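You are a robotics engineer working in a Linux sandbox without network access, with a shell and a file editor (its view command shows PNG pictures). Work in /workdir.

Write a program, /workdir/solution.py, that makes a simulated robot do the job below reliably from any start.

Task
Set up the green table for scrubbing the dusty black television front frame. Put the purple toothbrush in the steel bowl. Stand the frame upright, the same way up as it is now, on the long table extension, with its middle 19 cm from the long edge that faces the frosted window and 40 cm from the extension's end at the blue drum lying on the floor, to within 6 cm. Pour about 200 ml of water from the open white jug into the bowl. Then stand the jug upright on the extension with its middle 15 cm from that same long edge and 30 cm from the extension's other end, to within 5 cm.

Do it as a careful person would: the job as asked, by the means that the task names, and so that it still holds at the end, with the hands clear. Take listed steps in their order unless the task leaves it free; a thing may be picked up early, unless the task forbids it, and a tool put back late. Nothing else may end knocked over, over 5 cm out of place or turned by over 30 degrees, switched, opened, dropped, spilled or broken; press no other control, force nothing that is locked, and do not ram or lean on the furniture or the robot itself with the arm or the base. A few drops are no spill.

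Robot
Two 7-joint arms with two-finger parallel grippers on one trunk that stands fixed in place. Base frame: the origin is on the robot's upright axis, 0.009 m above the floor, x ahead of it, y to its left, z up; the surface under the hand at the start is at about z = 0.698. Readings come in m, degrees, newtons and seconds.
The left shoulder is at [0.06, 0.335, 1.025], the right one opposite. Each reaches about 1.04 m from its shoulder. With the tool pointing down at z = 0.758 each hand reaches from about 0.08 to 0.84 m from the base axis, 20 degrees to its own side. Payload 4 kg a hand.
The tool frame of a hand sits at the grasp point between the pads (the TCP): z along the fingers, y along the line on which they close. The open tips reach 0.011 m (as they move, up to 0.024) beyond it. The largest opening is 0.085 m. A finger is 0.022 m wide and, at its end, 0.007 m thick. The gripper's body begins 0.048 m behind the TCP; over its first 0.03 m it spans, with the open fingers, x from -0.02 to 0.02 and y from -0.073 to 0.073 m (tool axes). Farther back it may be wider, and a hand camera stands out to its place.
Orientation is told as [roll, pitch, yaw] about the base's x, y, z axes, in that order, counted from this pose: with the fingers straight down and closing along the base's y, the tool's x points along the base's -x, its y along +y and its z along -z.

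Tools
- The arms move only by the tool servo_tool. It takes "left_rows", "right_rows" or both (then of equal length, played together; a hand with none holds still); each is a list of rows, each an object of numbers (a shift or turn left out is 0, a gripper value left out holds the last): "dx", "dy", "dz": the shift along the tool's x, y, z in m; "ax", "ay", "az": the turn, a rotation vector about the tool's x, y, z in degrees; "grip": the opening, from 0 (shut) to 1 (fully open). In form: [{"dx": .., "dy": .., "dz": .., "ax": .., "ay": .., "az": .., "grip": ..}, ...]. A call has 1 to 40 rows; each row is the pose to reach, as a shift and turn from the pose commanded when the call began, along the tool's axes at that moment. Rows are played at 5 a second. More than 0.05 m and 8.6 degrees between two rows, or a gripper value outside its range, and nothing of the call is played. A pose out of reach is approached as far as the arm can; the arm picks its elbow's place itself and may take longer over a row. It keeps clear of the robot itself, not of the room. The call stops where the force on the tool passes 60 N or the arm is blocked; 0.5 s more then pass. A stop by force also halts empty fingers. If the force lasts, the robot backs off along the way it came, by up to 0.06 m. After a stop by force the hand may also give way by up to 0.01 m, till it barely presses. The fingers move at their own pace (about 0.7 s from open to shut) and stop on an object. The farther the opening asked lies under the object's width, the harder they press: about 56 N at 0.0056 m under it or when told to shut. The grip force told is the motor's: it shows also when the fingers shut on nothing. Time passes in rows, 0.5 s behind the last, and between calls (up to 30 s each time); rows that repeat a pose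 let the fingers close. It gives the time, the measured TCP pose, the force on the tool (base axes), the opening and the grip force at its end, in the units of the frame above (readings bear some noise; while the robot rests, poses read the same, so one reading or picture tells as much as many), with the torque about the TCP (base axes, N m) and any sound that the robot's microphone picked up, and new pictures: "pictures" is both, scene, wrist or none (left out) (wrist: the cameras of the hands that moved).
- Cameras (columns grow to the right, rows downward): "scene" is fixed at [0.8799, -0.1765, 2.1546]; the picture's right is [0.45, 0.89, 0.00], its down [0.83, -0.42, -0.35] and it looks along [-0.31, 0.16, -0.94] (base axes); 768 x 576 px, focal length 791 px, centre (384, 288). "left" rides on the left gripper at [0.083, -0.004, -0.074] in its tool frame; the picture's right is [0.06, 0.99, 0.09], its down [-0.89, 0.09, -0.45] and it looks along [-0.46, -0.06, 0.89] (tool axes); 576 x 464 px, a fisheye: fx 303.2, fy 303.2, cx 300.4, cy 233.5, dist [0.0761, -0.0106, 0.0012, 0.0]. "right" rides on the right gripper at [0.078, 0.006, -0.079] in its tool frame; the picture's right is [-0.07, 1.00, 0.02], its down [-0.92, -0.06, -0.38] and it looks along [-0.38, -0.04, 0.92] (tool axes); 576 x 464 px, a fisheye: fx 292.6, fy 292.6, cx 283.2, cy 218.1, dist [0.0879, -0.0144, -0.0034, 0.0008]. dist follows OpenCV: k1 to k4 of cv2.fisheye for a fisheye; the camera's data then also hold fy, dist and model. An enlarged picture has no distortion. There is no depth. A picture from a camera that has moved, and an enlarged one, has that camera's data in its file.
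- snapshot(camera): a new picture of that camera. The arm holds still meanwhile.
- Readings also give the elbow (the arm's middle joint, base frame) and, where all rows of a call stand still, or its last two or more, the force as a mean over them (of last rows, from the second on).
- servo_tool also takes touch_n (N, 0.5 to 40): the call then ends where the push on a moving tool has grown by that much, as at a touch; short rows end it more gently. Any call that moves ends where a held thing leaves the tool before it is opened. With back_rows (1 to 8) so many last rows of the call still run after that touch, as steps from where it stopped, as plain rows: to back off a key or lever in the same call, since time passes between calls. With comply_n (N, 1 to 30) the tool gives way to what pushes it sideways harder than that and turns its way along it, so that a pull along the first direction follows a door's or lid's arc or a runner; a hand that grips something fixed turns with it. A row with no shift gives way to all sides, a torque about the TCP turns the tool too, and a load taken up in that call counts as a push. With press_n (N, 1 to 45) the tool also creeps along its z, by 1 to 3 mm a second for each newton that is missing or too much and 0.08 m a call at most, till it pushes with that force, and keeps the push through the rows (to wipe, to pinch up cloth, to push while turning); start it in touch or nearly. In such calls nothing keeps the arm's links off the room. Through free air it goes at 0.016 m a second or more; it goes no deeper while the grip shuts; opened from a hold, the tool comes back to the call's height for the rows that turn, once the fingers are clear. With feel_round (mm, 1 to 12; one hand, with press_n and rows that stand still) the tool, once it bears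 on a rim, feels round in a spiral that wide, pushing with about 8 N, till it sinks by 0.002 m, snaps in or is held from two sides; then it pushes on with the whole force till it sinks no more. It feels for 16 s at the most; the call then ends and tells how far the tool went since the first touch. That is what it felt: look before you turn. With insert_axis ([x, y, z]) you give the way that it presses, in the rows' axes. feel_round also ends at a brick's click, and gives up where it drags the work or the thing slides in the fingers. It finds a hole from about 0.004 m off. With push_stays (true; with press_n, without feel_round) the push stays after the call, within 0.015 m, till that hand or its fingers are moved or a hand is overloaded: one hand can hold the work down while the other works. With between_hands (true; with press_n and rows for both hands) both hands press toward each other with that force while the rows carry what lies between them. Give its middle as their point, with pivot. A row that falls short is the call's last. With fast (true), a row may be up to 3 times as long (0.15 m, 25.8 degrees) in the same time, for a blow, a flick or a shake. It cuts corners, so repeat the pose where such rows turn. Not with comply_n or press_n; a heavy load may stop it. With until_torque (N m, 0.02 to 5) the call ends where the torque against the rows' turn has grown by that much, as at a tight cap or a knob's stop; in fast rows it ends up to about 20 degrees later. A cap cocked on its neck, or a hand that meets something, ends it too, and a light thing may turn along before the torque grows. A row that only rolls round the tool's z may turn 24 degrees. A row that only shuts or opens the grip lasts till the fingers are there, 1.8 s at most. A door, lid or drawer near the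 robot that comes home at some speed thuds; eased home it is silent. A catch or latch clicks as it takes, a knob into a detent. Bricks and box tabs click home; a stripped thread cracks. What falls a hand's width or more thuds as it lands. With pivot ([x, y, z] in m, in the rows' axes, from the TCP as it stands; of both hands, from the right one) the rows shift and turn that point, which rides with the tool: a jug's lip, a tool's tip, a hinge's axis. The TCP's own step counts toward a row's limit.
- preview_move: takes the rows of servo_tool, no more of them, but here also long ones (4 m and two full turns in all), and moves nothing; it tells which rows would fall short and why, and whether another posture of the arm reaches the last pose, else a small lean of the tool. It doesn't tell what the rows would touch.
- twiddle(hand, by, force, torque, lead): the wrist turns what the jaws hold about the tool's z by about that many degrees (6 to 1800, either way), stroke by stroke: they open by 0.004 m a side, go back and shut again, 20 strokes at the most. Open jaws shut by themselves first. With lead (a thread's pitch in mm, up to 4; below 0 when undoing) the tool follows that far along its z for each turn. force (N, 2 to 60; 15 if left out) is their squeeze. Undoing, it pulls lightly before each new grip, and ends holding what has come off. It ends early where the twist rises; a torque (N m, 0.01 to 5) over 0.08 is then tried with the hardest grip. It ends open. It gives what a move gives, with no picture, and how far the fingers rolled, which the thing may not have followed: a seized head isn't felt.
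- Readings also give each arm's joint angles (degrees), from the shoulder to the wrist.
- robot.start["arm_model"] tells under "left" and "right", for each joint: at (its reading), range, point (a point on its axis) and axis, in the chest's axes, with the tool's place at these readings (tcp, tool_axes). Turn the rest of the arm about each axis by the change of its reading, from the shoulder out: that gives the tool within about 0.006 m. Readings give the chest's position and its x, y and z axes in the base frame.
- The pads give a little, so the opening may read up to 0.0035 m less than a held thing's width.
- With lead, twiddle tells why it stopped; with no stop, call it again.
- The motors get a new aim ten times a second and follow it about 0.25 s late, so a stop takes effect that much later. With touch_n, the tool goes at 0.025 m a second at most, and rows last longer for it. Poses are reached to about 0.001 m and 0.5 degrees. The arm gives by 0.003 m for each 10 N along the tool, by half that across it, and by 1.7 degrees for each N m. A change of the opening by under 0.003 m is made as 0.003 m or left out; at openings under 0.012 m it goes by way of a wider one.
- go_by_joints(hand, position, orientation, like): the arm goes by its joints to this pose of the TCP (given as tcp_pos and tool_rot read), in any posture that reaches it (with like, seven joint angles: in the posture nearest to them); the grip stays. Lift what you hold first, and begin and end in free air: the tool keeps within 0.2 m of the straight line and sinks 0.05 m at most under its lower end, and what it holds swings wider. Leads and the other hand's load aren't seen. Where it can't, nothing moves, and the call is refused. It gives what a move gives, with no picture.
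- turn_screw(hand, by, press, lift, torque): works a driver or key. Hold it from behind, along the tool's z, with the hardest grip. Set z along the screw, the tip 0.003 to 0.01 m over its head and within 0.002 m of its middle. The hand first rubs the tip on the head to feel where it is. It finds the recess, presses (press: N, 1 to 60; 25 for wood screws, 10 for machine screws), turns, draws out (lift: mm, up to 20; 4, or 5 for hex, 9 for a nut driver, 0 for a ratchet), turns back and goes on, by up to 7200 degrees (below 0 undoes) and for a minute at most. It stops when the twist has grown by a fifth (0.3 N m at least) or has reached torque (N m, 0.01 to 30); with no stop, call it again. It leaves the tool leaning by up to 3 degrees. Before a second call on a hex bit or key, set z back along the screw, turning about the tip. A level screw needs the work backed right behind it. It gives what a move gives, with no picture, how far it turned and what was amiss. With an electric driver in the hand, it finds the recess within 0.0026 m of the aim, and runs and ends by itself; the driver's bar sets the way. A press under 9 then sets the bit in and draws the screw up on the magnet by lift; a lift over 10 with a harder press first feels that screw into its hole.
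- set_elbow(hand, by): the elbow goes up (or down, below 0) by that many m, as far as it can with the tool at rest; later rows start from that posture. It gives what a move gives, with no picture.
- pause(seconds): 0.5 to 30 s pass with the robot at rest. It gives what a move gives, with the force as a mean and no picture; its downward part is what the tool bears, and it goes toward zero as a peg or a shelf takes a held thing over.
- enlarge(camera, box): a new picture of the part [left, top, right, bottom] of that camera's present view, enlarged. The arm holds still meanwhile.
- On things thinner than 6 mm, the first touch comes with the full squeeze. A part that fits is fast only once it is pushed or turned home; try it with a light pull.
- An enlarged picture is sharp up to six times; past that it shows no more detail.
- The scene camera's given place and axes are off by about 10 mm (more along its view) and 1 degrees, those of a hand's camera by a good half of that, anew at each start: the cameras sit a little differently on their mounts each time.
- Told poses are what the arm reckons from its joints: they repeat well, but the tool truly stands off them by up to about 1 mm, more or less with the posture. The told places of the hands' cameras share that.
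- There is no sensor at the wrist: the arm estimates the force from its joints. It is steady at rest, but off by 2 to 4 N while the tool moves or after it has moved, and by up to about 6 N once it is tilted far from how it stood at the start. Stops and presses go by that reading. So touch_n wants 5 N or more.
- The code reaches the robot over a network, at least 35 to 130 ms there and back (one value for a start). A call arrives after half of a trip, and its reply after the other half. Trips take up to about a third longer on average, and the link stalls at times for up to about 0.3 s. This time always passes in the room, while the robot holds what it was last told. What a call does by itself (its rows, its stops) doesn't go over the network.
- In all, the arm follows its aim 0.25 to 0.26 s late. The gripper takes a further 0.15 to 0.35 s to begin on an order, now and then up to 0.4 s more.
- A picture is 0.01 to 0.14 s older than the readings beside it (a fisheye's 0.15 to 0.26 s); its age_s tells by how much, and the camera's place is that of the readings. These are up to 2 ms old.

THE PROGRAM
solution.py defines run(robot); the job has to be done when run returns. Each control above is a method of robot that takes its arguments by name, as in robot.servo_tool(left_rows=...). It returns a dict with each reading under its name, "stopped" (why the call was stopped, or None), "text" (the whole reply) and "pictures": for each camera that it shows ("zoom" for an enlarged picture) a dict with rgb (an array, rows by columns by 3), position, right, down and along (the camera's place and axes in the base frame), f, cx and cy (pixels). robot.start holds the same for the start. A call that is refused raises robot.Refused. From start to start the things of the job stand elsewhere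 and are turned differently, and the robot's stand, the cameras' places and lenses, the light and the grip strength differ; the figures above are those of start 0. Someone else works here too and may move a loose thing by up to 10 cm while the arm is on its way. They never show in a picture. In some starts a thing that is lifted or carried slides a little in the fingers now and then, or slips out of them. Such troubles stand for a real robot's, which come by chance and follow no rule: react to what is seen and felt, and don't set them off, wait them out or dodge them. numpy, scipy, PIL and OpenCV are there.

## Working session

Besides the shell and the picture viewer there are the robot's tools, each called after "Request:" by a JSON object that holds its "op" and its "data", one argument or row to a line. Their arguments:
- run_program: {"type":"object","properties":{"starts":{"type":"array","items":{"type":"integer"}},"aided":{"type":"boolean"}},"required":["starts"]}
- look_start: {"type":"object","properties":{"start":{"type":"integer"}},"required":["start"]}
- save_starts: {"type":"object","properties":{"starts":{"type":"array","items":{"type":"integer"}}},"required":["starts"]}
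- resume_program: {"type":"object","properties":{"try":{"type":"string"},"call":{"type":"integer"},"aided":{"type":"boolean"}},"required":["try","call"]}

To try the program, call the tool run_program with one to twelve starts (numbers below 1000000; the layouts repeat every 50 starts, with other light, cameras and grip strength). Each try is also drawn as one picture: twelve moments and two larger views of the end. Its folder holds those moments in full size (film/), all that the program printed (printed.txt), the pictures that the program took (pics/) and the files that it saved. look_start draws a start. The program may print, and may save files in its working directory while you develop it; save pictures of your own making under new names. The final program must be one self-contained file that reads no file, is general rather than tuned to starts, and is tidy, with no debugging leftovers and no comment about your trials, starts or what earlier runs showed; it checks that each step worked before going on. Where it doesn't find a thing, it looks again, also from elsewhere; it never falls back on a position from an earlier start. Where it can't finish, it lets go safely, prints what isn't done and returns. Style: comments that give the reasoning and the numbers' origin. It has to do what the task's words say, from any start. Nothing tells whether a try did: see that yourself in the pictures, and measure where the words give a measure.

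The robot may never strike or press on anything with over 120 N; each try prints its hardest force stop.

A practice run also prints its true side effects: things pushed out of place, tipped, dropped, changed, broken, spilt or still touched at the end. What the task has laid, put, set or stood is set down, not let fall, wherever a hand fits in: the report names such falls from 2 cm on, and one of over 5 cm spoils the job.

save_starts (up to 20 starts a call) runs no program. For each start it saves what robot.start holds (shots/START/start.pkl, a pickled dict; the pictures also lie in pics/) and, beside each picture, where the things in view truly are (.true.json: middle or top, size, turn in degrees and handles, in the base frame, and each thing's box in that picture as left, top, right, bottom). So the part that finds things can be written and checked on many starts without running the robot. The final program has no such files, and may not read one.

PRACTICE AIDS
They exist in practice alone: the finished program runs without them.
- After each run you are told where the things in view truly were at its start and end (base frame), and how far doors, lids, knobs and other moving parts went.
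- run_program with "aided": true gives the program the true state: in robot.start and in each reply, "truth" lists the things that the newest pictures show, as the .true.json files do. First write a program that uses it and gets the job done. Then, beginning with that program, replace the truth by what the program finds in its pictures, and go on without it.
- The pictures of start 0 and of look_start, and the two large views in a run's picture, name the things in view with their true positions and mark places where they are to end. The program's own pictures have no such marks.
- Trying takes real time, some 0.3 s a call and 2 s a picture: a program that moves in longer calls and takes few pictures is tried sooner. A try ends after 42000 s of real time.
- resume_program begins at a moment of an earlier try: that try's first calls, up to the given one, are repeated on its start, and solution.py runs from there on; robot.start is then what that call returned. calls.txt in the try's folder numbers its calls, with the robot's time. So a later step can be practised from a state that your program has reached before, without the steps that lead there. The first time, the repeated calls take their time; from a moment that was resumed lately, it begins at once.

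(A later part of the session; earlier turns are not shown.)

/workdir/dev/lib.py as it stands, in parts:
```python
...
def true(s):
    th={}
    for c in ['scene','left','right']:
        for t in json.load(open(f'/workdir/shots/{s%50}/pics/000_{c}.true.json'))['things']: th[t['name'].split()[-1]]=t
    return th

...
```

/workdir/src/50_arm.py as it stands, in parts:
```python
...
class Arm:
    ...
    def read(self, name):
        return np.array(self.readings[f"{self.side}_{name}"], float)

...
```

```bash
cd /workdir && cat src/50_arm.py src/60_bench.py
```

```text
# --------------------------------------------------------------------------------------
# The arms
# --------------------------------------------------------------------------------------

FULL_OPENING = 0.085
LEAST_MARGIN = 3  # degrees; at a joint limit the servo swings the elbow and the tool strays
# Postures with the elbow up and the hand half a metre over the table: ahead, and swung aside.
AHEAD = np.array([0.0, 19, 0, 55, 0, 106, 0])
ASIDE = np.array([-40.0, 15, 0, 57, 0, 103, 0])
# From these the camera looks along the extension, down on it, and over it at the main table.
LOOKOUTS = np.array([[10, 19, 0, 58, 0, 103, 90], AHEAD, [15, -15, 0, 115, 0, 25, 0]])


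class Chain:
    """An arm's kinematics from the told model. All methods take many postures at once."""

    def __init__(self, start, side):
        model = start["arm_model"][side]
        chest = np.array(start["chest position"]), np.array(start["chest axes"]).T
        self.reference = np.array(model["at"])
        self.low, self.high = np.array(model["range"]).T
        self.points = np.array(model["point"]) @ chest[1].T + chest[0]
        self.axes = np.array([unit(chest[1] @ axis) for axis in model["axis"]])
        self.crosses = np.cross(np.eye(3), self.axes[:, None])
        tcp, axes = compose(chest, (np.array(model["tcp"]), np.array(model["tool_axes"]).T))
        self.tool = tcp, tool_axes(axes[:, 2], axes[:, 1])

    def forward(self, postures):
        """The tool's places and rotations, and a point on and the way of each joint's axis."""
        angles = np.radians(postures - self.reference).T[..., None, None]
        spin, shift = np.tile(np.eye(3), (len(postures), 1, 1)), 0
        points, axes = [], []
        for angle, point, axis, cross in zip(angles, self.points, self.axes, self.crosses):
            points.append(spin @ point + shift)
            axes.append(spin @ axis)
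            spin = spin @ (np.eye(3) + np.sin(angle) * cross + (1 - np.cos(angle)) * (cross @ cross))
            shift = points[-1] - spin @ point
        return spin @ self.tool[0] + shift, spin @ self.tool[1], np.stack(points, 1), np.stack(axes, 1)

    def solve(self, postures, pose, steps):
        """Reach the pose with the least joint motion, as the servo does; drop what can't."""
        for step in range(steps + 1):
            if not len(postures):
                return postures, np.zeros(0, bool)
            tcp, spin, points, axes = self.forward(postures)
            off = Rotation.from_matrix(pose[1] @ spin.transpose(0, 2, 1)).as_rotvec()
            miss = np.hstack([pose[0] - tcp, 0.3 * off])  # 0.3 m: from the wrist to the TCP
            if step == steps:
                return postures, np.linalg.norm(miss, axis=1) < 0.001
            rates = np.concatenate([np.cross(axes, tcp[:, None] - points), 0.3 * axes], 2)
            square = rates.transpose(0, 2, 1) @ rates + 1e-4 * np.eye(6)
            change = np.degrees(rates @ np.linalg.solve(square, miss[..., None]))[..., 0]
            change /= np.maximum(1, np.abs(change).max(1, keepdims=True) / 30)
            postures = np.clip(postures + change, self.low, self.high)

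    def postures_for(self, pose):
        """A spread of the postures that reach the pose."""
        seeds = np.random.default_rng(0).uniform([-110, 10, -110, 30, -170, -110, -170],
                                                 [110, 100, 110, 130, 170, 110, 170], (60, 7))
        postures, reached = self.solve(seeds, pose, 16)
        return postures[reached]

    def follow(self, postures, poses):
        """The postures at each pose, for those first postures that get through all of them."""
        track = np.zeros((0, *postures.shape))
        for pose in poses:
            postures, reached = self.solve(postures, pose, 3)
            track = np.vstack([track, postures[None]])[:, reached & (self.margin(postures) > LEAST_MARGIN)]
            postures = track[-1]
        return track

    def margin(self, postures):
        """Degrees to the nearest joint limit, or to where the servo's choice gets erratic:
        a straight elbow, and shoulder or wrist axes in line."""
        limits = np.minimum(postures - self.low, self.high - postures).min(1)
        return np.min([limits, postures[:, 3] - 15, *(5 + abs(postures[:, [1, 5]])).T], 0)

    def balls(self, postures, opening):
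        """Centres and radii of balls that cover the arm; the last four are the fingers."""
        tcp, spin, joints, _ = self.forward(postures)
        shoulder, elbow, wrist = (joints[:, [i]] for i in (1, 3, 5))
        shares = np.linspace(0.2, 1, 5)[:, None]
        hand = [(0, 0, z, 0.05) for z in (-0.25, -0.2, -0.15)]
        hand += [(0, 0, -0.105, 0.043), (0.085, 0, -0.097, 0.03)]  # the palm and the camera
        for y, z, radius in ((0.042 + 0.12 * opening, -0.068, 0.022),
                             (opening / 2 + 0.018, -0.032, 0.016), (opening / 2 + 0.002, 0.005, 0.012)):
            hand += [(0, y, z, radius), (0, -y, z, radius)]
        hand = np.array(hand)
        centres = np.concatenate([shoulder + shares * (elbow - shoulder), elbow + shares * (wrist - elbow),
                                  tcp[:, None] + hand[:, :3] @ spin.transpose(0, 2, 1)], 1)
        return centres, np.r_[np.full(10, 0.065), hand[:, 3]]


class Arm:
    """Moves one arm and keeps the readings, which both arms share, up to date."""

    def __init__(self, robot, side, readings):
        self.robot, self.side, self.readings = robot, side, readings
        self.chain = Chain(robot.start, side)

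    def read(self, name):
        return np.array(self.readings[f"{self.side}_{name}"], float)

    @property
    def pose(self):
        return tool_pose(self.readings, self.side)

    @property
    def posture(self):
        return self.read("joint angles")

    @property
    def opening(self):
        return float(self.read("gripper_width"))

    def balls(self):
        centres, radii = self.chain.balls(self.posture[None], self.opening)
        return centres[0], radii

    def call(self, control, **arguments):
        try:
            reply = getattr(self.robot, control)(**arguments)
        except self.robot.Refused as refusal:
            raise Trouble(f"the {self.side} arm's move was refused: {refusal}") from None
        self.readings.update(reply)
        return reply["stopped"]

    def play(self, poses, **options):
        """One servo call through the poses; tells why it stopped, if it did.

        Rows count from the measured pose, so the sag under a load is made up for.
        """
        rows = []
        for pose in poses:
            shift, spin = compose(inverse(self.pose), pose)
            values = np.r_[shift, Rotation.from_matrix(spin).as_rotvec(degrees=True)]
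            rows.append(dict(zip(("dx", "dy", "dz", "ax", "ay", "az"), values.tolist())))
        return self.call("servo_tool", **{self.side + "_rows": rows}, **options)

    def move(self, *poses, step=0.035, angle=6.0, **options):
        """Go along straight lines through the poses; any stop on the way is trouble."""
        rows = between([self.pose, *poses], step, angle)
        per_call = min(40, int(170 / angle))  # a rotation vector tells less than half a turn
        for first in range(0, len(rows), per_call):
            stopped = self.play(rows[first:first + per_call], **options)
            if stopped:
                raise Trouble(f"the {self.side} arm stopped: {stopped}")
        if np.linalg.norm(self.pose[0] - rows[-1][0]) > 0.01:
            raise Trouble(f"the {self.side} arm fell short")

    def feel_down(self, depth):
        """Sink until something bears the hand, and tell whether it did.

        7 N is over the force's error in motion. A stop takes 0.25 s: 2 mm more at this pace.
        """
        return bool(self.play(between([self.pose, shifted(self.pose, -depth * Z)], 0.0016, 1), touch_n=7))

    def grip(self, opening):
        row = {"grip": float(np.clip(opening / FULL_OPENING, 0, 1))}
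        self.call("servo_tool", **{self.side + "_rows": [row] * 3})

    def swing(self, posture):
        """Go by the joints to the posture, in hops too short for the robot to pick a way."""
        hops = int(np.ceil(np.abs(posture - self.posture).max() / 45))
        for hop in np.linspace(self.posture, posture, hops + 1)[1:]:
            tcp, spin = (a[0] for a in self.chain.forward(hop[None])[:2])
            angles = Rotation.from_matrix(spin @ FINGERS_DOWN).as_euler("xyz", degrees=True)
            stopped = self.call("go_by_joints", hand=self.side, position=tcp.tolist(),
                                orientation=angles.tolist(), like=hop.tolist())
            if stopped:
                raise Trouble(f"the {self.side} arm stopped: {stopped}")


# --------------------------------------------------------------------------------------
# The workplace: what is known of it, and ways through it
# --------------------------------------------------------------------------------------

GOOD_MATCH = 0.25  # an outline in its true place matches about 0.45, clutter up to about 0.2


def shortage(room, ample):
    """A cost that is nil where there is ample room and endless where there is none."""
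    return np.where(room > 0, np.maximum(ample / np.maximum(room, 1e-9) - 1, 0), np.inf)


class Bench:
    """The robot at its table, and the things on it as they were last seen."""

    def __init__(self, robot):
        self.robot = robot
        self.readings = dict(robot.start)
        self.arms = self.left, self.right = [Arm(robot, s, self.readings) for s in ("left", "right")]
        self.z = 0.7  # the told height of the top, which is only a first guess
        self.extension = None
        self.errors, self.colours, self.things = {}, {}, {}

    # Looking

    def view(self, camera):
        view = View(self.robot.snapshot(camera=camera)["pictures"][camera], camera, dict(self.readings))
        if self.errors:
            view.correct(self.errors[camera])
            view.hide_fingers()
            view.table_colour = self.colours[camera]
        for arm in self.arms:
            centres, radii = arm.balls()
            view.hide_balls(centres[:10] if arm.side == camera else centres, radii)
        return view

    def views(self):
        return [self.view(camera) for camera in ("left", "right", "scene")]

    def tour(self, lookouts):
        """Views from each hand at the lookouts, and from above once both arms are aside."""
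        views = []
        for arm in self.arms:
            for posture in lookouts:
                self.travel(arm, posture)
                views.append(self.view(arm.side))
            self.travel(arm, ASIDE)
        return views + [self.view("scene")]

    def survey(self):
        """Picture the table from several sides; measure it, the cameras and the things."""
        views = self.views()[:2]
        for arm in self.arms:
            inward = unit(flat(arm.chain.points[0] - arm.pose[0]))
            arm.move(shifted(arm.pose, max(0, 1.17 - arm.pose[0][2]) * (Z + inward / 2)))
        views += self.tour(LOOKOUTS)
        self.colours = table_colours(views, self.z)
        self.z, self.errors = calibrate(views, self.z, self.colours)
        self.extension = Extension(views, self.z, self.colours)
        for view in views:
            view.table_colour = self.colours[view.camera]
        for shape, camera in ((FRAME, "left"), (JUG, "right"), (BOWL, "right"), (BRUSH, "right")):
            self.spot(shape, [view for view in views[2:] if view.camera in (camera, "scene")], True)

    def spot(self, shape, views, anywhere=False):
        """Note where the views show the thing, and tell whether they do."""
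        if shape is BRUSH:
            found = [(np.linalg.norm(brush.foot - view.position), brush)
                     for view in views if (brush := find_brush(view, self.z))]
            thing = min(found, key=lambda f: f[0])[1] if found else None
        else:
            if anywhere or shape not in self.things:
                thing, match = find_anywhere(shape, views, self.z, 1.0)
            else:
                thing, match = find_near(self.things[shape], views)
            thing = thing if match > GOOD_MATCH else None
        if thing:
            self.things[shape] = thing
        return bool(thing)

    def find(self, shape):
        """Where the thing is now. If it isn't seen at once, look again from other places."""
        if self.spot(shape, self.views()):
            return self.things[shape]
        for inward in (0, 20):
            if self.spot(shape, self.tour(LOOKOUTS + inward * np.eye(7)[0]), anywhere=True):
                return self.things[shape]
        raise Trouble(f"the {shape.name} isn't found")

    # Planning

    def gaps(self, arm, postures, opening, without=None):
        """For each posture, the arm's distance from the things, the robot and the table.

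        With a thing left out the hand is at work, and its height is the step's own affair.
        """
        centres, radii = arm.chain.balls(postures, opening)
        x, y, z = np.moveaxis(centres, -1, 0)
        # Until the table is surveyed, anything as tall as the frame may stand anywhere on it.
        top = self.z + (0 if self.extension else 0.38)
        table = np.maximum(z - top, 0.25 - x)
        if without:
            table[:, 13:] = np.inf
        gaps = [table, z - 0.75 + 10 * np.maximum(x - 0.2, 0), np.hypot(x, y) - 0.05]
        column = np.maximum(np.linalg.norm(flat(centres - arm.chain.points[0]), axis=-1), z - 1.03)
        gaps.append(np.where(np.arange(len(radii)) < 7, np.inf, column - 0.05))
        others, other_radii = self.arms[arm is self.left].balls()
        gaps.append((np.linalg.norm(centres[:, :, None] - others, axis=-1) - other_radii).min(-1))
        gaps += [thing.distance(centres) for shape, thing in self.things.items() if shape is not without]
        if self.extension:
            # The picture tube and the cartons begin 0.72 m from the window's edge.
            depth = (centres - self.extension.origin) @ self.extension.across
            gaps.append(np.maximum(0.72 - depth, z - self.z - 0.45))
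        return (np.min(gaps, 0) - radii).min(1)

    def room(self, thing, poses):
        """The least distance from the other things as the thing is carried through the poses."""
        skin = np.vstack([thing.at(pose).point(thing.shape.skin)
                          for pose in poses[:1] + between(poses, 0.03, 12)])
        return min((other.distance(skin).min() for shape, other in self.things.items()
                    if shape not in (thing.shape, BRUSH)), default=np.inf)

    def choose(self, ways, opening, without=None, as_it_stands=False):
        """The best of the ways (cost, arm, tool poses, ...) and the posture to begin it in.

        The servo is played through from each posture that reaches the first pose. Coming
        near a joint limit or an obstacle adds to a way's own cost.
        """
        least, best, starts = np.inf, None, {}
        for way in sorted(ways, key=lambda way: way[0]):
            cost, arm, poses = way[:3]
            if cost >= least:
                break
            key = arm.side, poses[0][0].tobytes(), poses[0][1].tobytes()
            if key not in starts:
                starts[key] = arm.posture[None] if as_it_stands else arm.chain.postures_for(poses[0])
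            track = arm.chain.follow(starts[key], poses[:1] + between(poses, 0.05, 12))
            if not track.size:
                continue
            postures = track.reshape(-1, 7)
            margins = arm.chain.margin(postures).reshape(len(track), -1).min(0)
            gaps = self.gaps(arm, postures, opening, without).reshape(len(track), -1).min(0)
            costs = cost + shortage(margins - LEAST_MARGIN, 15) + shortage(gaps, 0.035)
            i = np.argmin(costs + np.abs(track[0] - arm.posture).sum(1) / 1000)
            if costs[i] < least:
                least, best = costs[i], (way, track[0, i])
        if best is None:
            raise Trouble("there is no clear way for the arm")
        return best

    def travel(self, arm, posture):
        """Swing the empty hand to the posture, by the shortest clear way through a net of
        postures. A link of the net is only tried, and cut if need be, once a way uses it."""
        ends = np.array([arm.posture, posture])
        random = np.random.default_rng(0)
        net = random.dirichlet([0.5] * 3, 300) @ [*ends, AHEAD] + random.normal(0, 20, (300, 7))
        net = np.clip(net, arm.chain.low + 8, arm.chain.high - 8)
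        net = np.vstack([ends, net[self.gaps(arm, net, arm.opening) > 0.06]])
        needed = np.minimum(0.04, self.gaps(arm, net, arm.opening) - 0.003)
        lengths = np.linalg.norm(net[:, None] - net, axis=2) + 10  # each stop counts 10 degrees
        for _ in range(1500):
            before = dijkstra(lengths, indices=1, return_predecessors=True)[1]
            if before[0] < 0:
                break
            way = [0]
            while way[-1] != 1:
                way.append(before[way[-1]])
            blocked = [(a, b) for a, b in zip(way, way[1:]) if min(needed[a], needed[b]) >
                       self.gaps(arm, np.linspace(net[a], net[b], int(lengths[a, b] / 3)), arm.opening).min()]
            for a, b in blocked:
                lengths[a, b] = lengths[b, a] = 0
            if not blocked:
                for stop in way[1:]:
                    arm.swing(net[stop])
                return
        raise Trouble(f"there is no clear way for the {arm.side} arm")
```

```bash
cd /workdir && cat src/70_steps.py src/80_pour.py src/90_run.py
```

```text
# --------------------------------------------------------------------------------------
# Taking, carrying and setting down
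# --------------------------------------------------------------------------------------

STANDOFF = 0.09  # the last look is from here: the open fingers are still clear of the thing
CARRY = 0.025    # things are carried this low, so that one that slips out lands on its foot


class Hold:
    """A thing in a hand.

    grasps(bench, thing) gives (cost, arm, tool pose); routes(bench, thing) gives (cost, the
    thing's poses). A grasp is chosen together with a route that the arm can then follow.
    """

    def __init__(self, bench, shape, grasps, routes, opening, widths):
        self.bench, self.shape, self.opening, self.widths = bench, shape, opening, widths
        for _ in range(5):
            planned = dict(bench.things)
            (_, self.arm, _, grasp), posture = self.plan(bench, shape, grasps, routes, opening)
            bench.travel(self.arm, posture)
            self.arm.grip(FULL_OPENING)
            # Anything may have been moved while the arm was on its way.
            views = bench.views()
            seen = [other for other in planned if bench.spot(other, views)]
            if shape not in seen:
                bench.find(shape)
            elif all(bench.things[other].apart(planned[other]) < 0.02 for other in seen):
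                break
        else:
            raise Trouble(f"the {shape.name} isn't seen in one place")
        self.lying = bench.things[shape]
        self.grasp = grasp

    @staticmethod
    def plan(bench, shape, grasps, routes, opening):
        thing = bench.things[shape]
        ways = []
        for (cost, arm, pose), (more, route) in itertools.product(grasps(bench, thing), routes(bench, thing)):
            grasp = compose(inverse(thing.pose), pose)
            poses = [compose(place, grasp) for place in route]
            ways.append((cost + more, arm, [backed(pose, STANDOFF), pose, *poses, backed(poses[-1], 0.06)], grasp))
        return bench.choose(ways, opening, shape)

    @property
    def thing(self):
        return self.lying.at(compose(self.arm.pose, inverse(self.grasp)))

    def tool_at(self, place):
        return compose(place, self.grasp)

    def shut(self):
        self.arm.grip(0)
        self.check()
        # The fingers centre the thing between them; along them it stays where it was.
        place, spin = compose(inverse(self.arm.pose), self.lying.pose)
        place[1] = inverse(self.grasp)[0][1]
        self.grasp = inverse((place, spin))

    def check(self):
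        if not self.widths[0] < self.arm.opening < self.widths[1]:
            raise Trouble(f"the {self.shape.name} isn't in the fingers")

    def route(self, routes):
        """The best of the routes from where the thing and the arm are now."""
        ways = [(cost, self.arm, [self.arm.pose, *map(self.tool_at, route),
                                  backed(self.tool_at(route[-1]), 0.06)], route)
                for cost, route in routes(self.bench, self.thing)]
        return self.bench.choose(ways, self.opening, self.shape, as_it_stands=True)[0][3]

    def carry(self, *places, step=0.015, angle=3.0):
        self.arm.move(*map(self.tool_at, places), step=step, angle=angle)
        self.check()

    def set_down(self):
        height = self.thing.foot[2] - self.bench.z
        if not self.arm.feel_down(height + 0.015):
            raise Trouble(f"the table isn't felt under the {self.shape.name}")
        self.let_go()

    def let_go(self):
        self.bench.things[self.shape] = self.thing
        self.arm.grip(self.opening)
        self.arm.move(backed(self.arm.pose, 0.06), step=0.015)


def lifted(bench, foot, yaw, height=CARRY):
    return flat(foot) + (bench.z + height) * Z, turn(Z, yaw)


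# --------------------------------------------------------------------------------------
# The toothbrush
# --------------------------------------------------------------------------------------


def brush_grasps(bench, brush):
    """Across its middle, with the fingertips on the table. Leaning along it adds reach."""
    along, across, _ = brush.pose[1].T
    for arm, lean, flip in itertools.product(bench.arms, range(-50, 51, 10), (1, -1)):
        fingers = turn(across, -lean) @ -Z
        tips = brush.foot - 0.008 * along + 0.011 * abs(fingers @ along) * Z  # on a corner
        pose = tips - tip_reach(0) * fingers, tool_axes(fingers, flip * across)
        yield (lean / 30) ** 2 + (arm is bench.left), arm, pose


def brush_routes(bench, brush):
    """To 9 cm over its place: the head at the bottom's edge, the handle on the rim opposite."""
    bowl = bench.things[BOWL]
    head, rim = bowl.scale * np.array([[WALL_R[0], 0, WALL_Z[0]], [-WALL_R[-1], 0, RIM_Z]])
    along = unit(head - rim)
    rest = head - along * brush.scale * BRUSH_LENGTH / 2, tool_axes(np.cross(along, Y), Y)
    high = shifted(brush.pose, max(0, bench.z + 0.14 - brush.foot[2]) * Z)
    for swing in range(-90, 91, 30):
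        over = compose((bowl.foot + STANDOFF * Z, turn(Z, brush.yaw + swing)), rest)
        yield abs(swing) / 90, [high, over]


def put_brush_in_bowl(bench):
    bench.find(BOWL)
    bench.find(BRUSH)
    hold = Hold(bench, BRUSH, brush_grasps, brush_routes, 0.032, (0.003, 0.018))
    arm = hold.arm
    arm.grip(hold.opening)
    # The handle is under a centimetre thick, so the table is felt for.
    arm.move(shifted(hold.tool_at(hold.lying.pose), 0.012 * Z), step=0.02)
    if not arm.feel_down(0.03):
        raise Trouble("the table isn't felt at the toothbrush")
    touch = arm.pose
    for height in (0.008, 0.003):  # the tips come 2 mm forward as they shut
        arm.move(shifted(touch, height * Z))
    hold.shut()
    for _ in range(4):
        bowl = bench.things[BOWL]
        hold.carry(*hold.route(brush_routes), step=0.025, angle=5)
        if bench.spot(BOWL, bench.views()) and bench.things[BOWL].apart(bowl) < 0.005:
            break
    else:
        raise Trouble("the bowl isn't seen under the toothbrush")
    hold.carry(shifted(hold.thing.pose, (0.02 - STANDOFF) * Z))
    arm.feel_down(0.017)
    arm.grip(hold.opening)
    del bench.things[BRUSH]
    arm.move(shifted(arm.pose, 0.14 * Z))
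    bench.view(arm.side)
    bench.travel(arm, ASIDE)


# --------------------------------------------------------------------------------------
# The frame
# --------------------------------------------------------------------------------------


def frame_goal(bench):
    return bench.extension.spot(0.19, 0.40, drum_end=True)


def frame_grasps(bench, frame):
    """From behind, one finger over the top bar and one under it: the frame hangs plumb there.

    The aim is 3 mm high, so that the fingers lift the frame rather than press on it. Coming
    at a slant keeps the wrist off the shoulder; the camera is on the side that swings away.
    """
    bar = frame.point([0, np.mean(BAR_Y), np.mean(BAR_Z) + 0.003])
    for arm, slant in itertools.product(bench.arms, (-30, -20, -10, 10, 20, 30)):
        pose = bar, tool_axes(heading(frame.yaw + 90 + slant), np.sign(slant) * Z)
        yield (slant / 40) ** 2 + (arm is bench.right), arm, pose


def frame_routes(bench, frame):
    """Straight to its place, and square to the table unless that leaves too little room."""
    table = bench.extension
    for swing, dodge in itertools.product(range(-30, 61, 15), (0, 0.02)):
        yaw = yaw_of(-table.along) + swing
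        route = [lifted(bench, frame.foot, frame.yaw),
                 lifted(bench, frame_goal(bench) + dodge * table.along, yaw)]
        crowding = shortage(bench.room(frame, route), 0.03) + shortage(bench.room(frame, route[1:]), 0.07)
        yield abs(swing) / 60 + dodge / 0.03 + crowding, route


def stand_frame(bench):
    bench.find(FRAME)
    hold = Hold(bench, FRAME, frame_grasps, frame_routes, FULL_OPENING, (0.015, 0.05))
    hold.arm.move(hold.tool_at(hold.lying.pose), step=0.015)
    hold.shut()
    route = hold.route(frame_routes)
    hold.carry(route[0], step=0.005)
    hold.carry(*route[1:])
    hold.set_down()
    bench.travel(hold.arm, ASIDE)
    bench.find(FRAME)


# --------------------------------------------------------------------------------------
# The jug
# --------------------------------------------------------------------------------------

JUG_OPENING, JUG_WIDTHS = 0.06, (0.017, 0.03)
STEEPEST = 120


def jug_goal(bench):
    return bench.extension.spot(0.15, 0.30, drum_end=False)


def side_grasps(bench, jug):
    """The handle from behind, 15 degrees downward so that the wrist stays off the table."""
    fingers = jug.pose[1] @ turn(Y, -15) @ -X
    yield 0, bench.right, (jug.point([HANDLE_X - 0.005, 0, 0.175]), tool_axes(fingers, jug.pose[1][:, 1]))


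def top_grasps(bench, jug):
    """The handle from above, with the camera on the side away from the neck."""
    yield 0, bench.right, (jug.point([HANDLE_X - 0.001, 0, 0.195]), tool_axes(-Z, -jug.pose[1][:, 1]))


def round_the_bowl(bench, start, foot, swing):
    """Upright places from the start to the foot, on an arc that keeps off the bowl."""
    middle = bench.things[BOWL].foot
    a, b = flat(start[0] - middle), flat(foot - middle)
    bearings = yaw_of(a) + np.linspace(0, wrap(yaw_of(b) - yaw_of(a)), 7)
    radii = np.linspace(np.linalg.norm(a), np.linalg.norm(b), 7)
    radii[1:-1] = np.maximum(radii[1:-1], 0.22)  # the rim, the jug's corner and 2 cm
    yaws = yaw_of(start[1][:, 0]) + np.linspace(0, swing, 7)
    return [lifted(bench, middle + r * heading(bearing), yaw) for r, bearing, yaw in zip(radii, bearings, yaws)]


def turning_routes(bench, jug):
    """To a free spot nearby, with the handle toward the robot's right."""
    table = bench.extension
    depth = (jug.foot - table.origin) @ table.across
    for inward, along in itertools.product((0.11, 0.14, 0.18), (0, -0.04, -0.08, -0.26)):
        foot = jug.foot + (inward - depth) * table.across + along * table.along
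        if np.linalg.norm(flat(foot - jug_goal(bench))) < 0.08:
            continue  # its final place comes only after the pour
        for yaw, long_way in itertools.product((-85, -55), (0, 1)):
            swing = wrap(yaw - jug.yaw) - long_way * 360 * np.sign(wrap(yaw - jug.yaw))
            if abs(swing) < 240:
                route = [lifted(bench, jug.foot, jug.yaw)]
                route += [lifted(bench, foot, jug.yaw + part) for part in np.linspace(0, swing, 4)]
                yield (np.linalg.norm(flat(foot - jug.foot)) / 0.2 + abs(swing) / 360 + (yaw != -85) / 2
                       + shortage(bench.room(jug, route), 0.04)), route


def tilted(bowl, jug, yaw, tilt):
    """The jug's pose at a tilt of the pour, with its handle toward the yaw.

    The lip comes in and down as far as the jug's face lets it, 2 cm off the table and the
    rim. From 70 degrees on, where even a full jug begins to run, it is well over the bowl.
    """
    back = np.interp(tilt, [0, 45, 70, 90], [0.165, 0.085, 0.035, 0.025])
    high = np.interp(tilt, [0, 20, 45, 70, 90, 110], [0.279, 0.275, 0.23, 0.176, 0.15, 0.13])
    spin = turn(Z, yaw) @ turn(X, -tilt)
    lip = bowl.foot + jug.scale * (back * heading(yaw - 90) + high * Z)
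    return lip - jug.scale * spin @ [0, MOUTH_RADIUS, MOUTH_Z], spin


def pouring_routes(bench, jug):
    """To the bowl, through the whole tilt and back; best from over the extension."""
    table = bench.extension
    for yaw in range(-150, -29, 10):
        tilts = [tilted(bench.things[BOWL], jug, yaw, tilt) for tilt in (0, 45, 70, 90, STEEPEST)]
        route = round_the_bowl(bench, jug.pose, tilts[0][0], wrap(yaw - jug.yaw))
        overhang = (tilts[0][0] - table.origin) @ table.across + 0.07 - table.width
        yield (abs(yaw + 100) / 100 + np.clip(overhang / 0.05, 0, 1.5) + shortage(bench.room(jug, route), 0.02),
               route + tilts + tilts[-2::-1])


def ending_routes(bench, jug):
    for yaw in range(-135, -29, 15):
        route = round_the_bowl(bench, jug.pose, jug_goal(bench), wrap(yaw - jug.yaw))
        yield abs(yaw + 90) / 100 + shortage(bench.room(jug, route), 0.02), route


def take_jug(bench, grasps, routes):
    hold = Hold(bench, JUG, grasps, routes, JUG_OPENING, JUG_WIDTHS)
    hold.arm.grip(hold.opening)
    hold.arm.move(hold.tool_at(hold.lying.pose), step=0.015)
    hold.shut()
    hold.carry(shifted(hold.thing.pose, CARRY * Z), step=0.005)
    return hold


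def pour_water(bench):
    jug = bench.find(JUG)
    try:
        Hold.plan(bench, JUG, side_grasps, pouring_routes, JUG_OPENING)
    except Trouble:
        hold = take_jug(bench, top_grasps, turning_routes)
        hold.carry(*hold.route(turning_routes))
        hold.set_down()
    hold = take_jug(bench, side_grasps, pouring_routes)
    route = hold.route(pouring_routes)
    hold.carry(*route[:8])
    yaw = yaw_of(route[-1][1][:, 0])
    tip(bench, hold, yaw)
    hold.carry(*hold.route(ending_routes))
    hold.set_down()
    bench.travel(hold.arm, ASIDE)


def tip(bench, hold, yaw):
    def go(a, b, pace):
        hold.carry(*[tilted(bench.things[BOWL], hold.lying, yaw, t) for t in np.linspace(a, b, int(np.ceil(abs(b - a) / pace)) + 1)[1:]], angle=4.2, step=0.03)
    def weigh():
        hold.arm.call("pause", seconds=0.5)
        note("FF", bench.readings["clock"], tilt, hold.arm.read("mean force")[2])
        return bench.readings["clock"], hold.arm.read("mean force")[2] / 0.00981
    tilt = 78
    go(0, tilt, 2)
    poured, flow, last = 0, 0, bench.readings["clock"]
    done = False
    while not done and tilt < 125:
        go(tilt, tilt + 3, 2); tilt += 3
        rest = [weigh() for _ in range(3)]
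        while True:
            rest.append(weigh())
            t, v = np.array(rest).T
            first, now = np.polyfit(t[:4], v[:4], 1)[0], np.polyfit(t[-4:], v[-4:], 1)[0]
            total = poured + (flow + first) / 2 * (t[0] - last) + v[-1] - v[0]
            done = total + now * 1.5 >= 200
            if done or now < 6:
                break
        poured, flow, last = (total, now, t[-1]) if total > 15 else (0, 0, t[-1])
        note("POURED", tilt, total, now)
    go(tilt, 0, 4)
    for cam in ("scene", "left"):
        v = bench.view(cam); px = v.pixels(bench.things[BOWL].point(BOWL.corners)); c = (px.max(0) + px.min(0)) / 2; r = np.ptp(px, axis=0).max() * 0.6
        try: bench.robot.enlarge(camera=cam, box=[int(c[0] - r), int(c[1] - r), int(c[0] + r), int(c[1] + r)])
        except Exception as e: note(e)


def run(robot):
    bench = Bench(robot)
    bench.survey()
    put_brush_in_bowl(bench)
    stand_frame(bench)
    pour_water(bench)
```

```bash
cd /workdir && cat dev/trace.py dev/fake.py dev/lib.py dev/t8.py dev/ff.py; cat dev/show.py dev/mont.py
```

```text
# ---- development tracing (not part of the final program)
import pickle as _pickle, traceback as _tb, time as _time
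np.set_printoptions(suppress=True, linewidth=220, precision=4)
_run = run
def run(robot):
    log = open("log.txt", "w"); kept = []; truth = {}; state = {"n": 0, "clock": 0}
    def note(*a): print("%3d %5.1f" % (state["n"], state["clock"]), *a, file=log, flush=True)
    globals()["note"] = note
    def take_truth(o):
        t = o.get("truth")
        if t:
            for x in (t.get("things", t) if isinstance(t, dict) else t): truth[x["name"].split()[-1]] = dict(x, n=state["n"])
    take_truth(robot.start)
    class Proxy:
        start, Refused = robot.start, robot.Refused
        def __getattr__(self, name):
            def f(**kw):
                state["n"] += 1
                try: o = getattr(robot, name)(**kw)
                except robot.Refused as e:
                    note("REFUSED", name, e); raise
                state["clock"] = o.get("clock", state["clock"]); take_truth(o)
                side = kw.get("hand") or ("left" if "left_rows" in kw else "right")
                if name in ("snapshot", "enlarge"):
                    p = dict(list(o["pictures"].values())[0]); p["rgb"] = cv2.imencode(".png", np.asarray(p["rgb"], np.uint8))[1]
                    kept.append(dict(n=state["n"], pic=p, cam=kw["camera"], o=state.get("o"), truth=dict(truth)))
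                else:
                    state["o"] = {k: v for k, v in o.items() if k not in ("pictures", "text", "truth")}
                    odd = [l[:150] for l in o["text"].splitlines() if any(w in l for w in ("reach", "sound", "heard", "thud"))]
                    note(name[:5], side[0], len(kw.get(side + "_rows", "")), o[side + "_tcp_pos"], "F", o[side + "_ft_force"], "w", o[side + "_gripper_width"], o[side + "_gripper_force"],
                         np.round(o[side + "_joint angles"]).astype(int), ("STOP " + o["stopped"]) if o["stopped"] else "", *odd)
                return o
            return f
    spot, choose, init, _settle = Bench.spot, Bench.choose, Bench.__init__, settle
    def settle_(c, v):
        t, m = _settle(c, v); state["match"] = m; return t, m
    globals()["settle"] = settle_
    def err(t):
        T = truth.get(t.shape.name.split()[-1])
        if not T: return ""
        c = t.point([0, 0, T["size"][2] / 2 / t.scale])
        return "err %s yaw %.1f tilt %s (n%d)" % (np.round(1000 * (c - T["centre"])), 0 if t.shape.round else wrap(t.yaw - T["yaw"]), T["tilt"], T["n"])
    globals()["err"] = err
    def spot_(self, shape, views, anywhere=False):
        state["match"] = 0; t0 = _time.process_time(); r = spot(self, shape, views, anywhere); t = self.things.get(shape)
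        note("SPOT", shape.name, r, "m%.2f" % state["match"], *([t.foot[:2], "%.1f s%.3f" % (t.yaw, t.scale), err(t)] if t else []), "%.1fs" % (_time.process_time() - t0)); return r
    def choose_(self, ways, *a, **k):
        w, q = choose(self, ways, *a, **k); note("WAY", "%.2f" % w[0], w[1].side, q.round()); return w, q
    def init_(self, r): init(self, r); state["bench"] = self
    Bench.spot, Bench.choose, Bench.__init__ = spot_, choose_, init_
    carry = Hold.carry
    def carry_(self, *a, **k):
        try: carry(self, *a, **k)
        finally:
            if truth and len(a) != 2 or truth and self.shape is not JUG:
                Proxy().snapshot(camera=self.arm.side); note("HELD", self.shape.name, err(self.thing), "mytilt %.0f" % np.degrees(np.arccos(min(1, self.thing.pose[1][2, 2]))))
    Hold.carry = carry_
    def trouble(self, *a): note("TROUBLE", *a); Exception.__init__(self, *a)
    Trouble.__init__ = trouble
    try: _run(Proxy())
    except Exception: print(_tb.format_exc()[-900:])
    b = state["bench"]
    _pickle.dump(dict(views=kept, z=b.z, errors=b.errors, colours=b.colours, ext=b.extension and vars(b.extension)), open("trace.pkl", "wb"))
# kinematic dry run of the planner on true layouts
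exec(open('dev/lib.py').read())
class Fake:
    class Refused(Exception): pass
    def __init__(s,st):
        s.start=st; s.ch={k:Chain(st,k) for k in('left','right')}; s.o={k:v for k,v in st.items() if k!='pictures'}; s.w=0.012; s.minm=99; s.n=0
    def put(s,side,q):
        p,R=(a[0] for a in s.ch[side].forward(q[None])[:2]); s.n+=1
        s.o[side+'_joint angles']=q; s.o[side+'_tcp_pos']=p; s.o[side+'_tool_rot']=Rotation.from_matrix(R@FINGERS_DOWN).as_euler('xyz',degrees=True); s.o['stopped']=None
        return dict(s.o)
    def go_by_joints(s,hand,position,orientation,like): return s.put(hand,np.array(like))
    def pause(s,seconds): return dict(s.o)
    def servo_tool(s,touch_n=None,**kw):
        (k,rows),=kw.items(); side=k[:-5]; P=tool_pose(s.o,side); q=np.array(s.o[side+'_joint angles'],float)[None]
        if touch_n: rows=rows[:-9]
        for r in rows:
            g=lambda *n:np.array([r.get(x,0) for x in n],float)
            q,ok=s.ch[side].solve(q,compose(P,(g('dx','dy','dz'),Rotation.from_rotvec(g('ax','ay','az'),degrees=True).as_matrix())),3)
            if not ok[0]: print('   unreachable',q.round())
            s.minm=min(s.minm,s.ch[side].margin(q)[0])
            if 'grip' in r: s.o[side+'_gripper_width']=max(0.0175,r['grip']*0.085)
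        o=s.put(side,q[0]); o['stopped']='touch' if touch_n else None; return o
import warnings; warnings.simplefilter('ignore')
def bench_for(s,jit=None):
    T=true(s); r=Fake(pickle.load(open(f'shots/{s}/start.pkl','rb'))); b=Bench(r)
    for a in b.arms: a.swing(ASIDE)
    e=T['extension']; b.z=e['top'][2]; sc=e['size'][0]/1.28; E=b.extension=Extension.__new__(Extension)
    E.along=-heading(e['yaw']); E.across=np.cross(E.along,Z); E.width=e['size'][1]; E.origin=np.array(e['top'])-E.across*E.width/2; E.ends=np.array([-.5,.5])*e['size'][0]; E.drum_end=1
    for sh,n in ((JUG,'jug'),(BOWL,'bowl'),(FRAME,'frame'),(BRUSH,'toothbrush')):
        b.things[sh]=Thing(sh,(flat(T[n]['centre'])+b.z*Z,turn(Z,T[n]['yaw'])),sc)
    b.views=lambda *a:[]; b.view=lambda c:None; b.spot=lambda sh,v,anywhere=False:True
    ch=b.choose
    def choose(ways,opening,without=None,as_it_stands=False):
        t=time.time(); w,q=ch(ways,opening,without,as_it_stands)
        if not as_it_stands:
            tr=w[1].chain.follow(q[None],w[2][:1]+between(w[2],0.05,12))[:,0]
            print(' |',without.name[:3] if without else '',w[1].side[0],'c%.1f m%.0f g%.0f'%(w[0],w[1].chain.margin(tr).min(),1000*b.gaps(w[1],tr,opening,without).min()),'%.0fs'%(time.time()-t),*([q.round().astype(int)] if V else []),end='')
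        return w,q
    b.choose=choose
    return b
V=len(sys.argv)>1
tip=lambda *a:None
if __name__=='__main__':
  for s in map(int,sys.argv[1:]) if V else range(30):
    b=bench_for(s); print('%2d %4.0f'%(s,b.things[JUG].yaw),end='')
    for f in (put_brush_in_bowl,stand_frame,pour_water):
        try: f(b)
        except Trouble as e:
            print(' !!',f.__name__,e,end='')
            for a in b.arms: a.swing(ASIDE)
    print(' min %.0f n%d'%(b.robot.minm,b.robot.n),flush=True)
import glob,pickle,json,time,sys
for f in sorted(glob.glob('/workdir/src/*.py')): exec(compile(open(f).read(),f,'exec'))
sys.path.insert(0,'/workdir/dev')
from mont import mont
np.set_printoptions(suppress=True,linewidth=220,precision=4)
S9=[0,1,4,5,9,12,13,15,18,21,25,28]
def load(run):
    p=pickle.load(open(f'/workdir/runs/{run}/pics.pkl','rb')); V={}
    for k,v in p.items():
        cam=v['cam']; o=dict(v['o'])
        if cam!='scene' and 'clock' not in o:
            v0=V[cam+'0']; mount=compose(inverse(v0.told),v0.carrier)
            tp=compose((v['position'],np.column_stack([v['right'],v['down'],v['along']])),mount)
            o={cam+'_tcp_pos':tp[0],cam+'_tool_rot':Rotation.from_matrix(tp[1]@FINGERS_DOWN).as_euler('xyz',degrees=True),cam+'_gripper_width':0.0853}
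        V[k]=View(v,cam,o)
    return V
def true(s):
    th={}
    for c in ['scene','left','right']:
        for t in json.load(open(f'/workdir/shots/{s%50}/pics/000_{c}.true.json'))['things']: th[t['name'].split()[-1]]=t
    return th

def loadc(s):
    V=load(f'009_start{s}'); z,err,col=pickle.load(open('/workdir/dev/cal.pkl','rb'))[s]
    for v in V.values(): v.correct(err[v.camera]); v.hide_fingers(); v.table_colour=col[v.camera]
    return V,z,col
def extra(run,key,cam,s=0):
    V,z,col=loadc(s); err=pickle.load(open('/workdir/dev/cal.pkl','rb'))[s][1]
    v=pickle.load(open(f'/workdir/runs/{run}/pics.pkl','rb'))[key]; o={}
    if cam!='scene':
        v0=V[cam+'0']; mount=compose(inverse(v0.told),v0.carrier)
        tp=compose((v['position'],np.column_stack([v['right'],v['down'],v['along']])),mount)
        o={cam+'_tcp_pos':tp[0],cam+'_tool_rot':Rotation.from_matrix(tp[1]@FINGERS_DOWN).as_euler('xyz',degrees=True),cam+'_gripper_width':0.0853}
    w=View(v,cam,o); w.correct(err[cam]); w.hide_fingers(); w.table_colour=col[cam]; return w
def plane(v,o,a,b,ar,br,step=0.0005,gain=1):
    A,B=np.meshgrid(np.arange(*ar,step),np.arange(br[1],br[0],-step)); P=o+A[...,None]*a+B[...,None]*b
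    im=np.ascontiguousarray(np.clip(v.at(P)*gain,0,255).astype(np.uint8)[...,::-1])
    for t in np.arange(-0.4,0.4,0.02):
        for u in np.arange(-0.4,0.4,0.02):
            big=abs(t*10-round(t*10))<1e-6 and abs(u*10-round(u*10))<1e-6
            cv2.circle(im,(int(round((t-ar[0])/step)),int(round((br[1]-u)/step))),3 if big else 1,(0,0,255) if abs(t)+abs(u)>1e-6 else (255,0,0),-1)
    return im
exec(open('dev/lib.py').read())
def err(t,T,ref):
    return '%4.0f %4.0f y%5.1f s%5.1f'%(*(1000*(t.foot-T['centre']))[:2],0 if t.shape.round else wrap(t.yaw-T['yaw']),100*(t.scale/(T['size'][0]/ref)-1))
for s in S9:
    V,z,col=loadc(s); T=true(s); out=[]; t0=time.time()
    e=Extension([V[k] for k in V if k!='scene0'],z,col)
    for shape,n,ref,ks in ((BOWL,'bowl',0.2,['right1','right2','scene1']),(JUG,'jug',0.17,['right1','right2','scene1','left0']),(FRAME,'frame',0.442,['left3','scene1'])):
        t,m=find_anywhere(shape,[V[k] for k in ks],z,1.0); out.append('| '+err(t,T[n],ref)+' m%.2f'%m)
    for k in ('right3','left3','scene1'):
        try:
            b=Brush(V[k],z); tb=T['toothbrush']; out.append('|%3.0f %3.0f y%4.1f l%3.0f'%(*(1000*(b.middle-tb['centre']))[:2],wrap(yaw_of(b.to_head)-tb['yaw']),1000*(b.length-tb['size'][0])))
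        except Trouble: out.append('| none')
    print('%2d'%s,'%3.0f'%(1000*(np.diff(e.ends)[0]-T['extension']['size'][0])),*out,'%.0fs'%(time.time()-t0),flush=True)
import sys,numpy as np,cv2
sys.path.insert(0,'dev'); from mont import mont
ims=[]
for r in sys.argv[1:]:
    d=np.array([l.split()[3:6] for l in open(f'runs/{r}/log.txt') if ' FF ' in l],float)
    im=np.full((330,760,3),255,np.uint8); t=(d[:,0]-d[0,0])*8+10; y=165-(d[:,2]-d[:,2].mean())*70
    for k in range(-4,5): cv2.line(im,(0,165+35*k),(760,165+35*k),(220,220,220))
    for i in range(len(d)):
        cv2.circle(im,(int(t[i]),int(y[i])),2,(0,0,200),-1)
        if i and d[i,1]==d[i-1,1]: cv2.line(im,(int(t[i]),int(y[i])),(int(t[i-1]),int(y[i-1])),(0,0,0))
        else: cv2.putText(im,'%.0f'%d[i,1],(int(t[i]),322),0,0.4,(0,0,0))
    cv2.putText(im,r,(640,14),0,0.5,(0,0,0)); ims.append(im)
mont(ims,'/tmp/a.png',2)
import pickle,sys,glob; sys.path.insert(0,'/workdir/dev')
from mont import mont
D=sorted(glob.glob('/workdir/runs/'+sys.argv[1]+'*'))[-1]
p=pickle.load(open(D+'/pics.pkl','rb'))
k=sys.argv[4:]
mont([p[x]['rgb'][...,::-1] for x in k],'/tmp/a.png',int(sys.argv[2]),int(sys.argv[3]),k)
import sys, cv2, numpy as np
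def mont(files,out,cols=3,w=None,labels=None):
    ims=[]
    for i,f in enumerate(files):
        im=cv2.imread(f) if isinstance(f,str) else f.copy()
        if w: im=cv2.resize(im,(w,int(im.shape[0]*w/im.shape[1])),interpolation=cv2.INTER_AREA)
        lab=labels[i] if labels else (f[-32:] if isinstance(f,str) else str(i))
        cv2.putText(im,str(lab),(3,14),0,0.45,(0,255,255),1)
        ims.append(im)
    H=max(i.shape[0] for i in ims);W=max(i.shape[1] for i in ims)
    rows=(len(ims)+cols-1)//cols
    M=np.zeros((rows*H,cols*W,3),np.uint8)
    for k,i in enumerate(ims):
        M[k//cols*H:k//cols*H+i.shape[0],k%cols*W:k%cols*W+i.shape[1]]=i
    cv2.imwrite(out,M)
if __name__=='__main__':
    mont(sys.argv[4:],sys.argv[1],int(sys.argv[2]),int(sys.argv[3]))
```

View /workdir/start0/pics/000_scene.png

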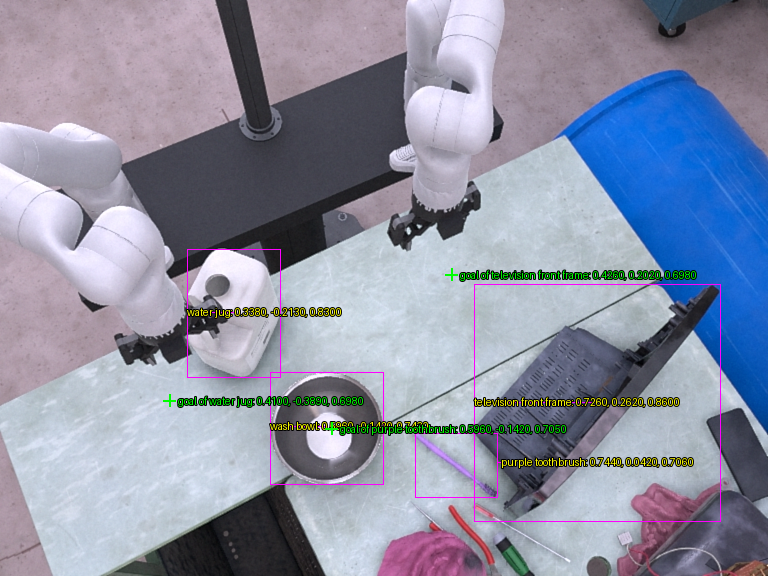

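```bash
cd /workdir && ls runs/014_start3 runs/014_start3/film runs/014_start3/pics | head -100; cat runs/014_start3/printed.txt | tail -5; tail -3 runs/014_start3/calls.txt; nproc; free -g
```

```text
runs/014_start3:
calls.txt
film
film.png
log.txt
pics
printed.txt
solution.py
trace.pkl

runs/014_start3/film:
00_0s.png
01_17s.png
02_33s.png
03_72s.png
04_81s.png
05_100s.png
06_113s.png
07_144s.png
08_164s.png
09_201s.png
10_236s.png
11_283s.png

runs/014_start3/pics:
000_left.json
000_left.png
000_right.json
000_right.png
000_scene.json
000_scene.png
001_left.json
001_left.png
002_right.json
002_right.png
003_scene.json
003_scene.png
009_left.json
009_left.png
013_left.json
013_left.png
017_left.json
017_left.png
024_right.json
024_right.png
028_right.json
028_right.png
032_right.json
032_right.png
036_scene.json
036_scene.png
037_left.json
037_left.png
039_right.json
039_right.png
040_scene.json
040_scene.png
041_left.json
041_left.png
042_right.json
042_right.png
043_scene.json
043_scene.png
048_left.json
048_left.png
049_right.json
049_right.png
050_scene.json
050_scene.png
061_right.json
061_right.png
062_left.json
062_left.png
063_right.json
063_right.png
064_scene.json
064_scene.png
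066_right.json
066_right.png
071_right.json
071_right.png
075_left.json
075_left.png
076_right.json
076_right.png
077_scene.json
077_scene.png
084_left.json
084_left.png
085_right.json
085_right.png
086_scene.json
086_scene.png
091_left.json
091_left.png
094_left.json
094_left.png
102_left.json
102_left.png
104_right.json
165 277.2 s go_by_joints
166 279.9 s go_by_joints
167 282.6 s go_by_joints
2
               total        used        free      shared  buff/cache   available
Mem:               3           0           3           0           0           3
Swap:              0           0           0
```

View /workdir/runs/014_start3/film.png

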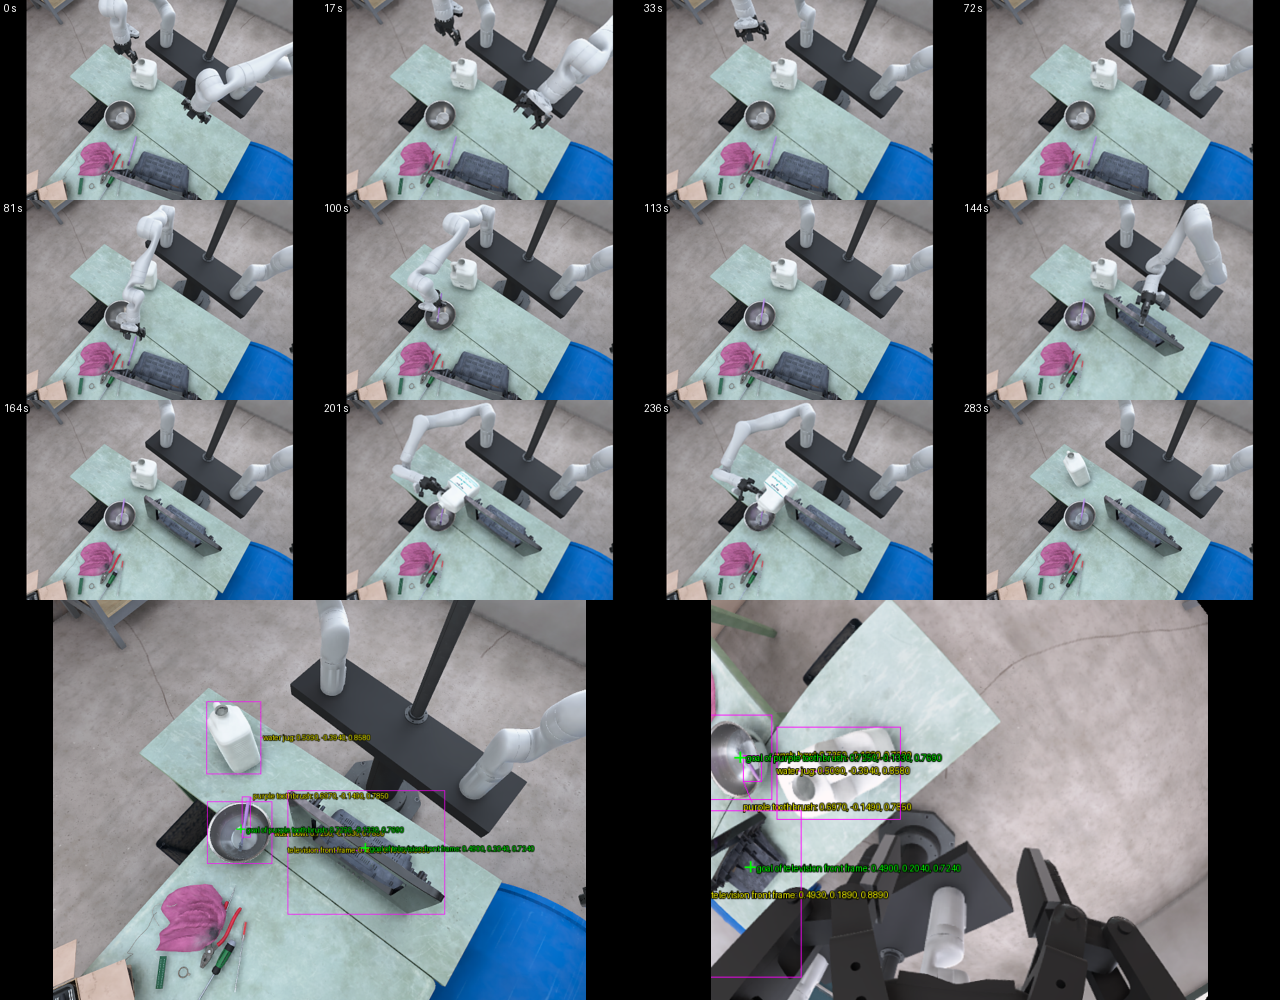

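```bash
cd /workdir && cat > /tmp/l.py <<'E'
exec(open('dev/lib.py').read())
for s in range(30):
    T=true(s)
    print('%2d'%s,' '.join('%s %5.2f %5.2f %4.0f |'%(n[:3],*T[n]['centre'][:2],T[n]['yaw']) if n in T else n+' ? |' for n in('jug','bowl','frame','toothbrush','extension')),'%.3f'%T['extension']['top'][2])
print(json.dumps(true(0)['jug']))
print([ (k,np.round(v['centre'],2).tolist()) for k,v in true(0).items()])
E
python3 /tmp/l.py
```

```text
Traceback (most recent call last):
  File "/tmp/l.py", line 4, in <module>
    print('%2d'%s,' '.join('%s %5.2f %5.2f %4.0f |'%(n[:3],*T[n]['centre'][:2],T[n]['yaw']) if n in T else n+' ? |' for n in('jug','bowl','frame','toothbrush','extension')),'%.3f'%T['extension']['top'][2])
                  ~~~~~~~~^^^^^^^^^^^^^^^^^^^^^^^^^^^^^^^^^^^^^^^^^^^^^^^^^^^^^^^^^^^^^^^^^^^^^^^^^^^^^^^^^^^^^^^^^^^^^^^^^^^^^^^^^^^^^^^^^^^^^^^^^^^^^^^^^^^^^^^^^^^^^^^^^^
  File "/tmp/l.py", line 4, in <genexpr>
    print('%2d'%s,' '.join('%s %5.2f %5.2f %4.0f |'%(n[:3],*T[n]['centre'][:2],T[n]['yaw']) if n in T else n+' ? |' for n in('jug','bowl','frame','toothbrush','extension')),'%.3f'%T['extension']['top'][2])
                                                            ~~~~^^^^^^^^^^
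KeyError: 'centre'
```

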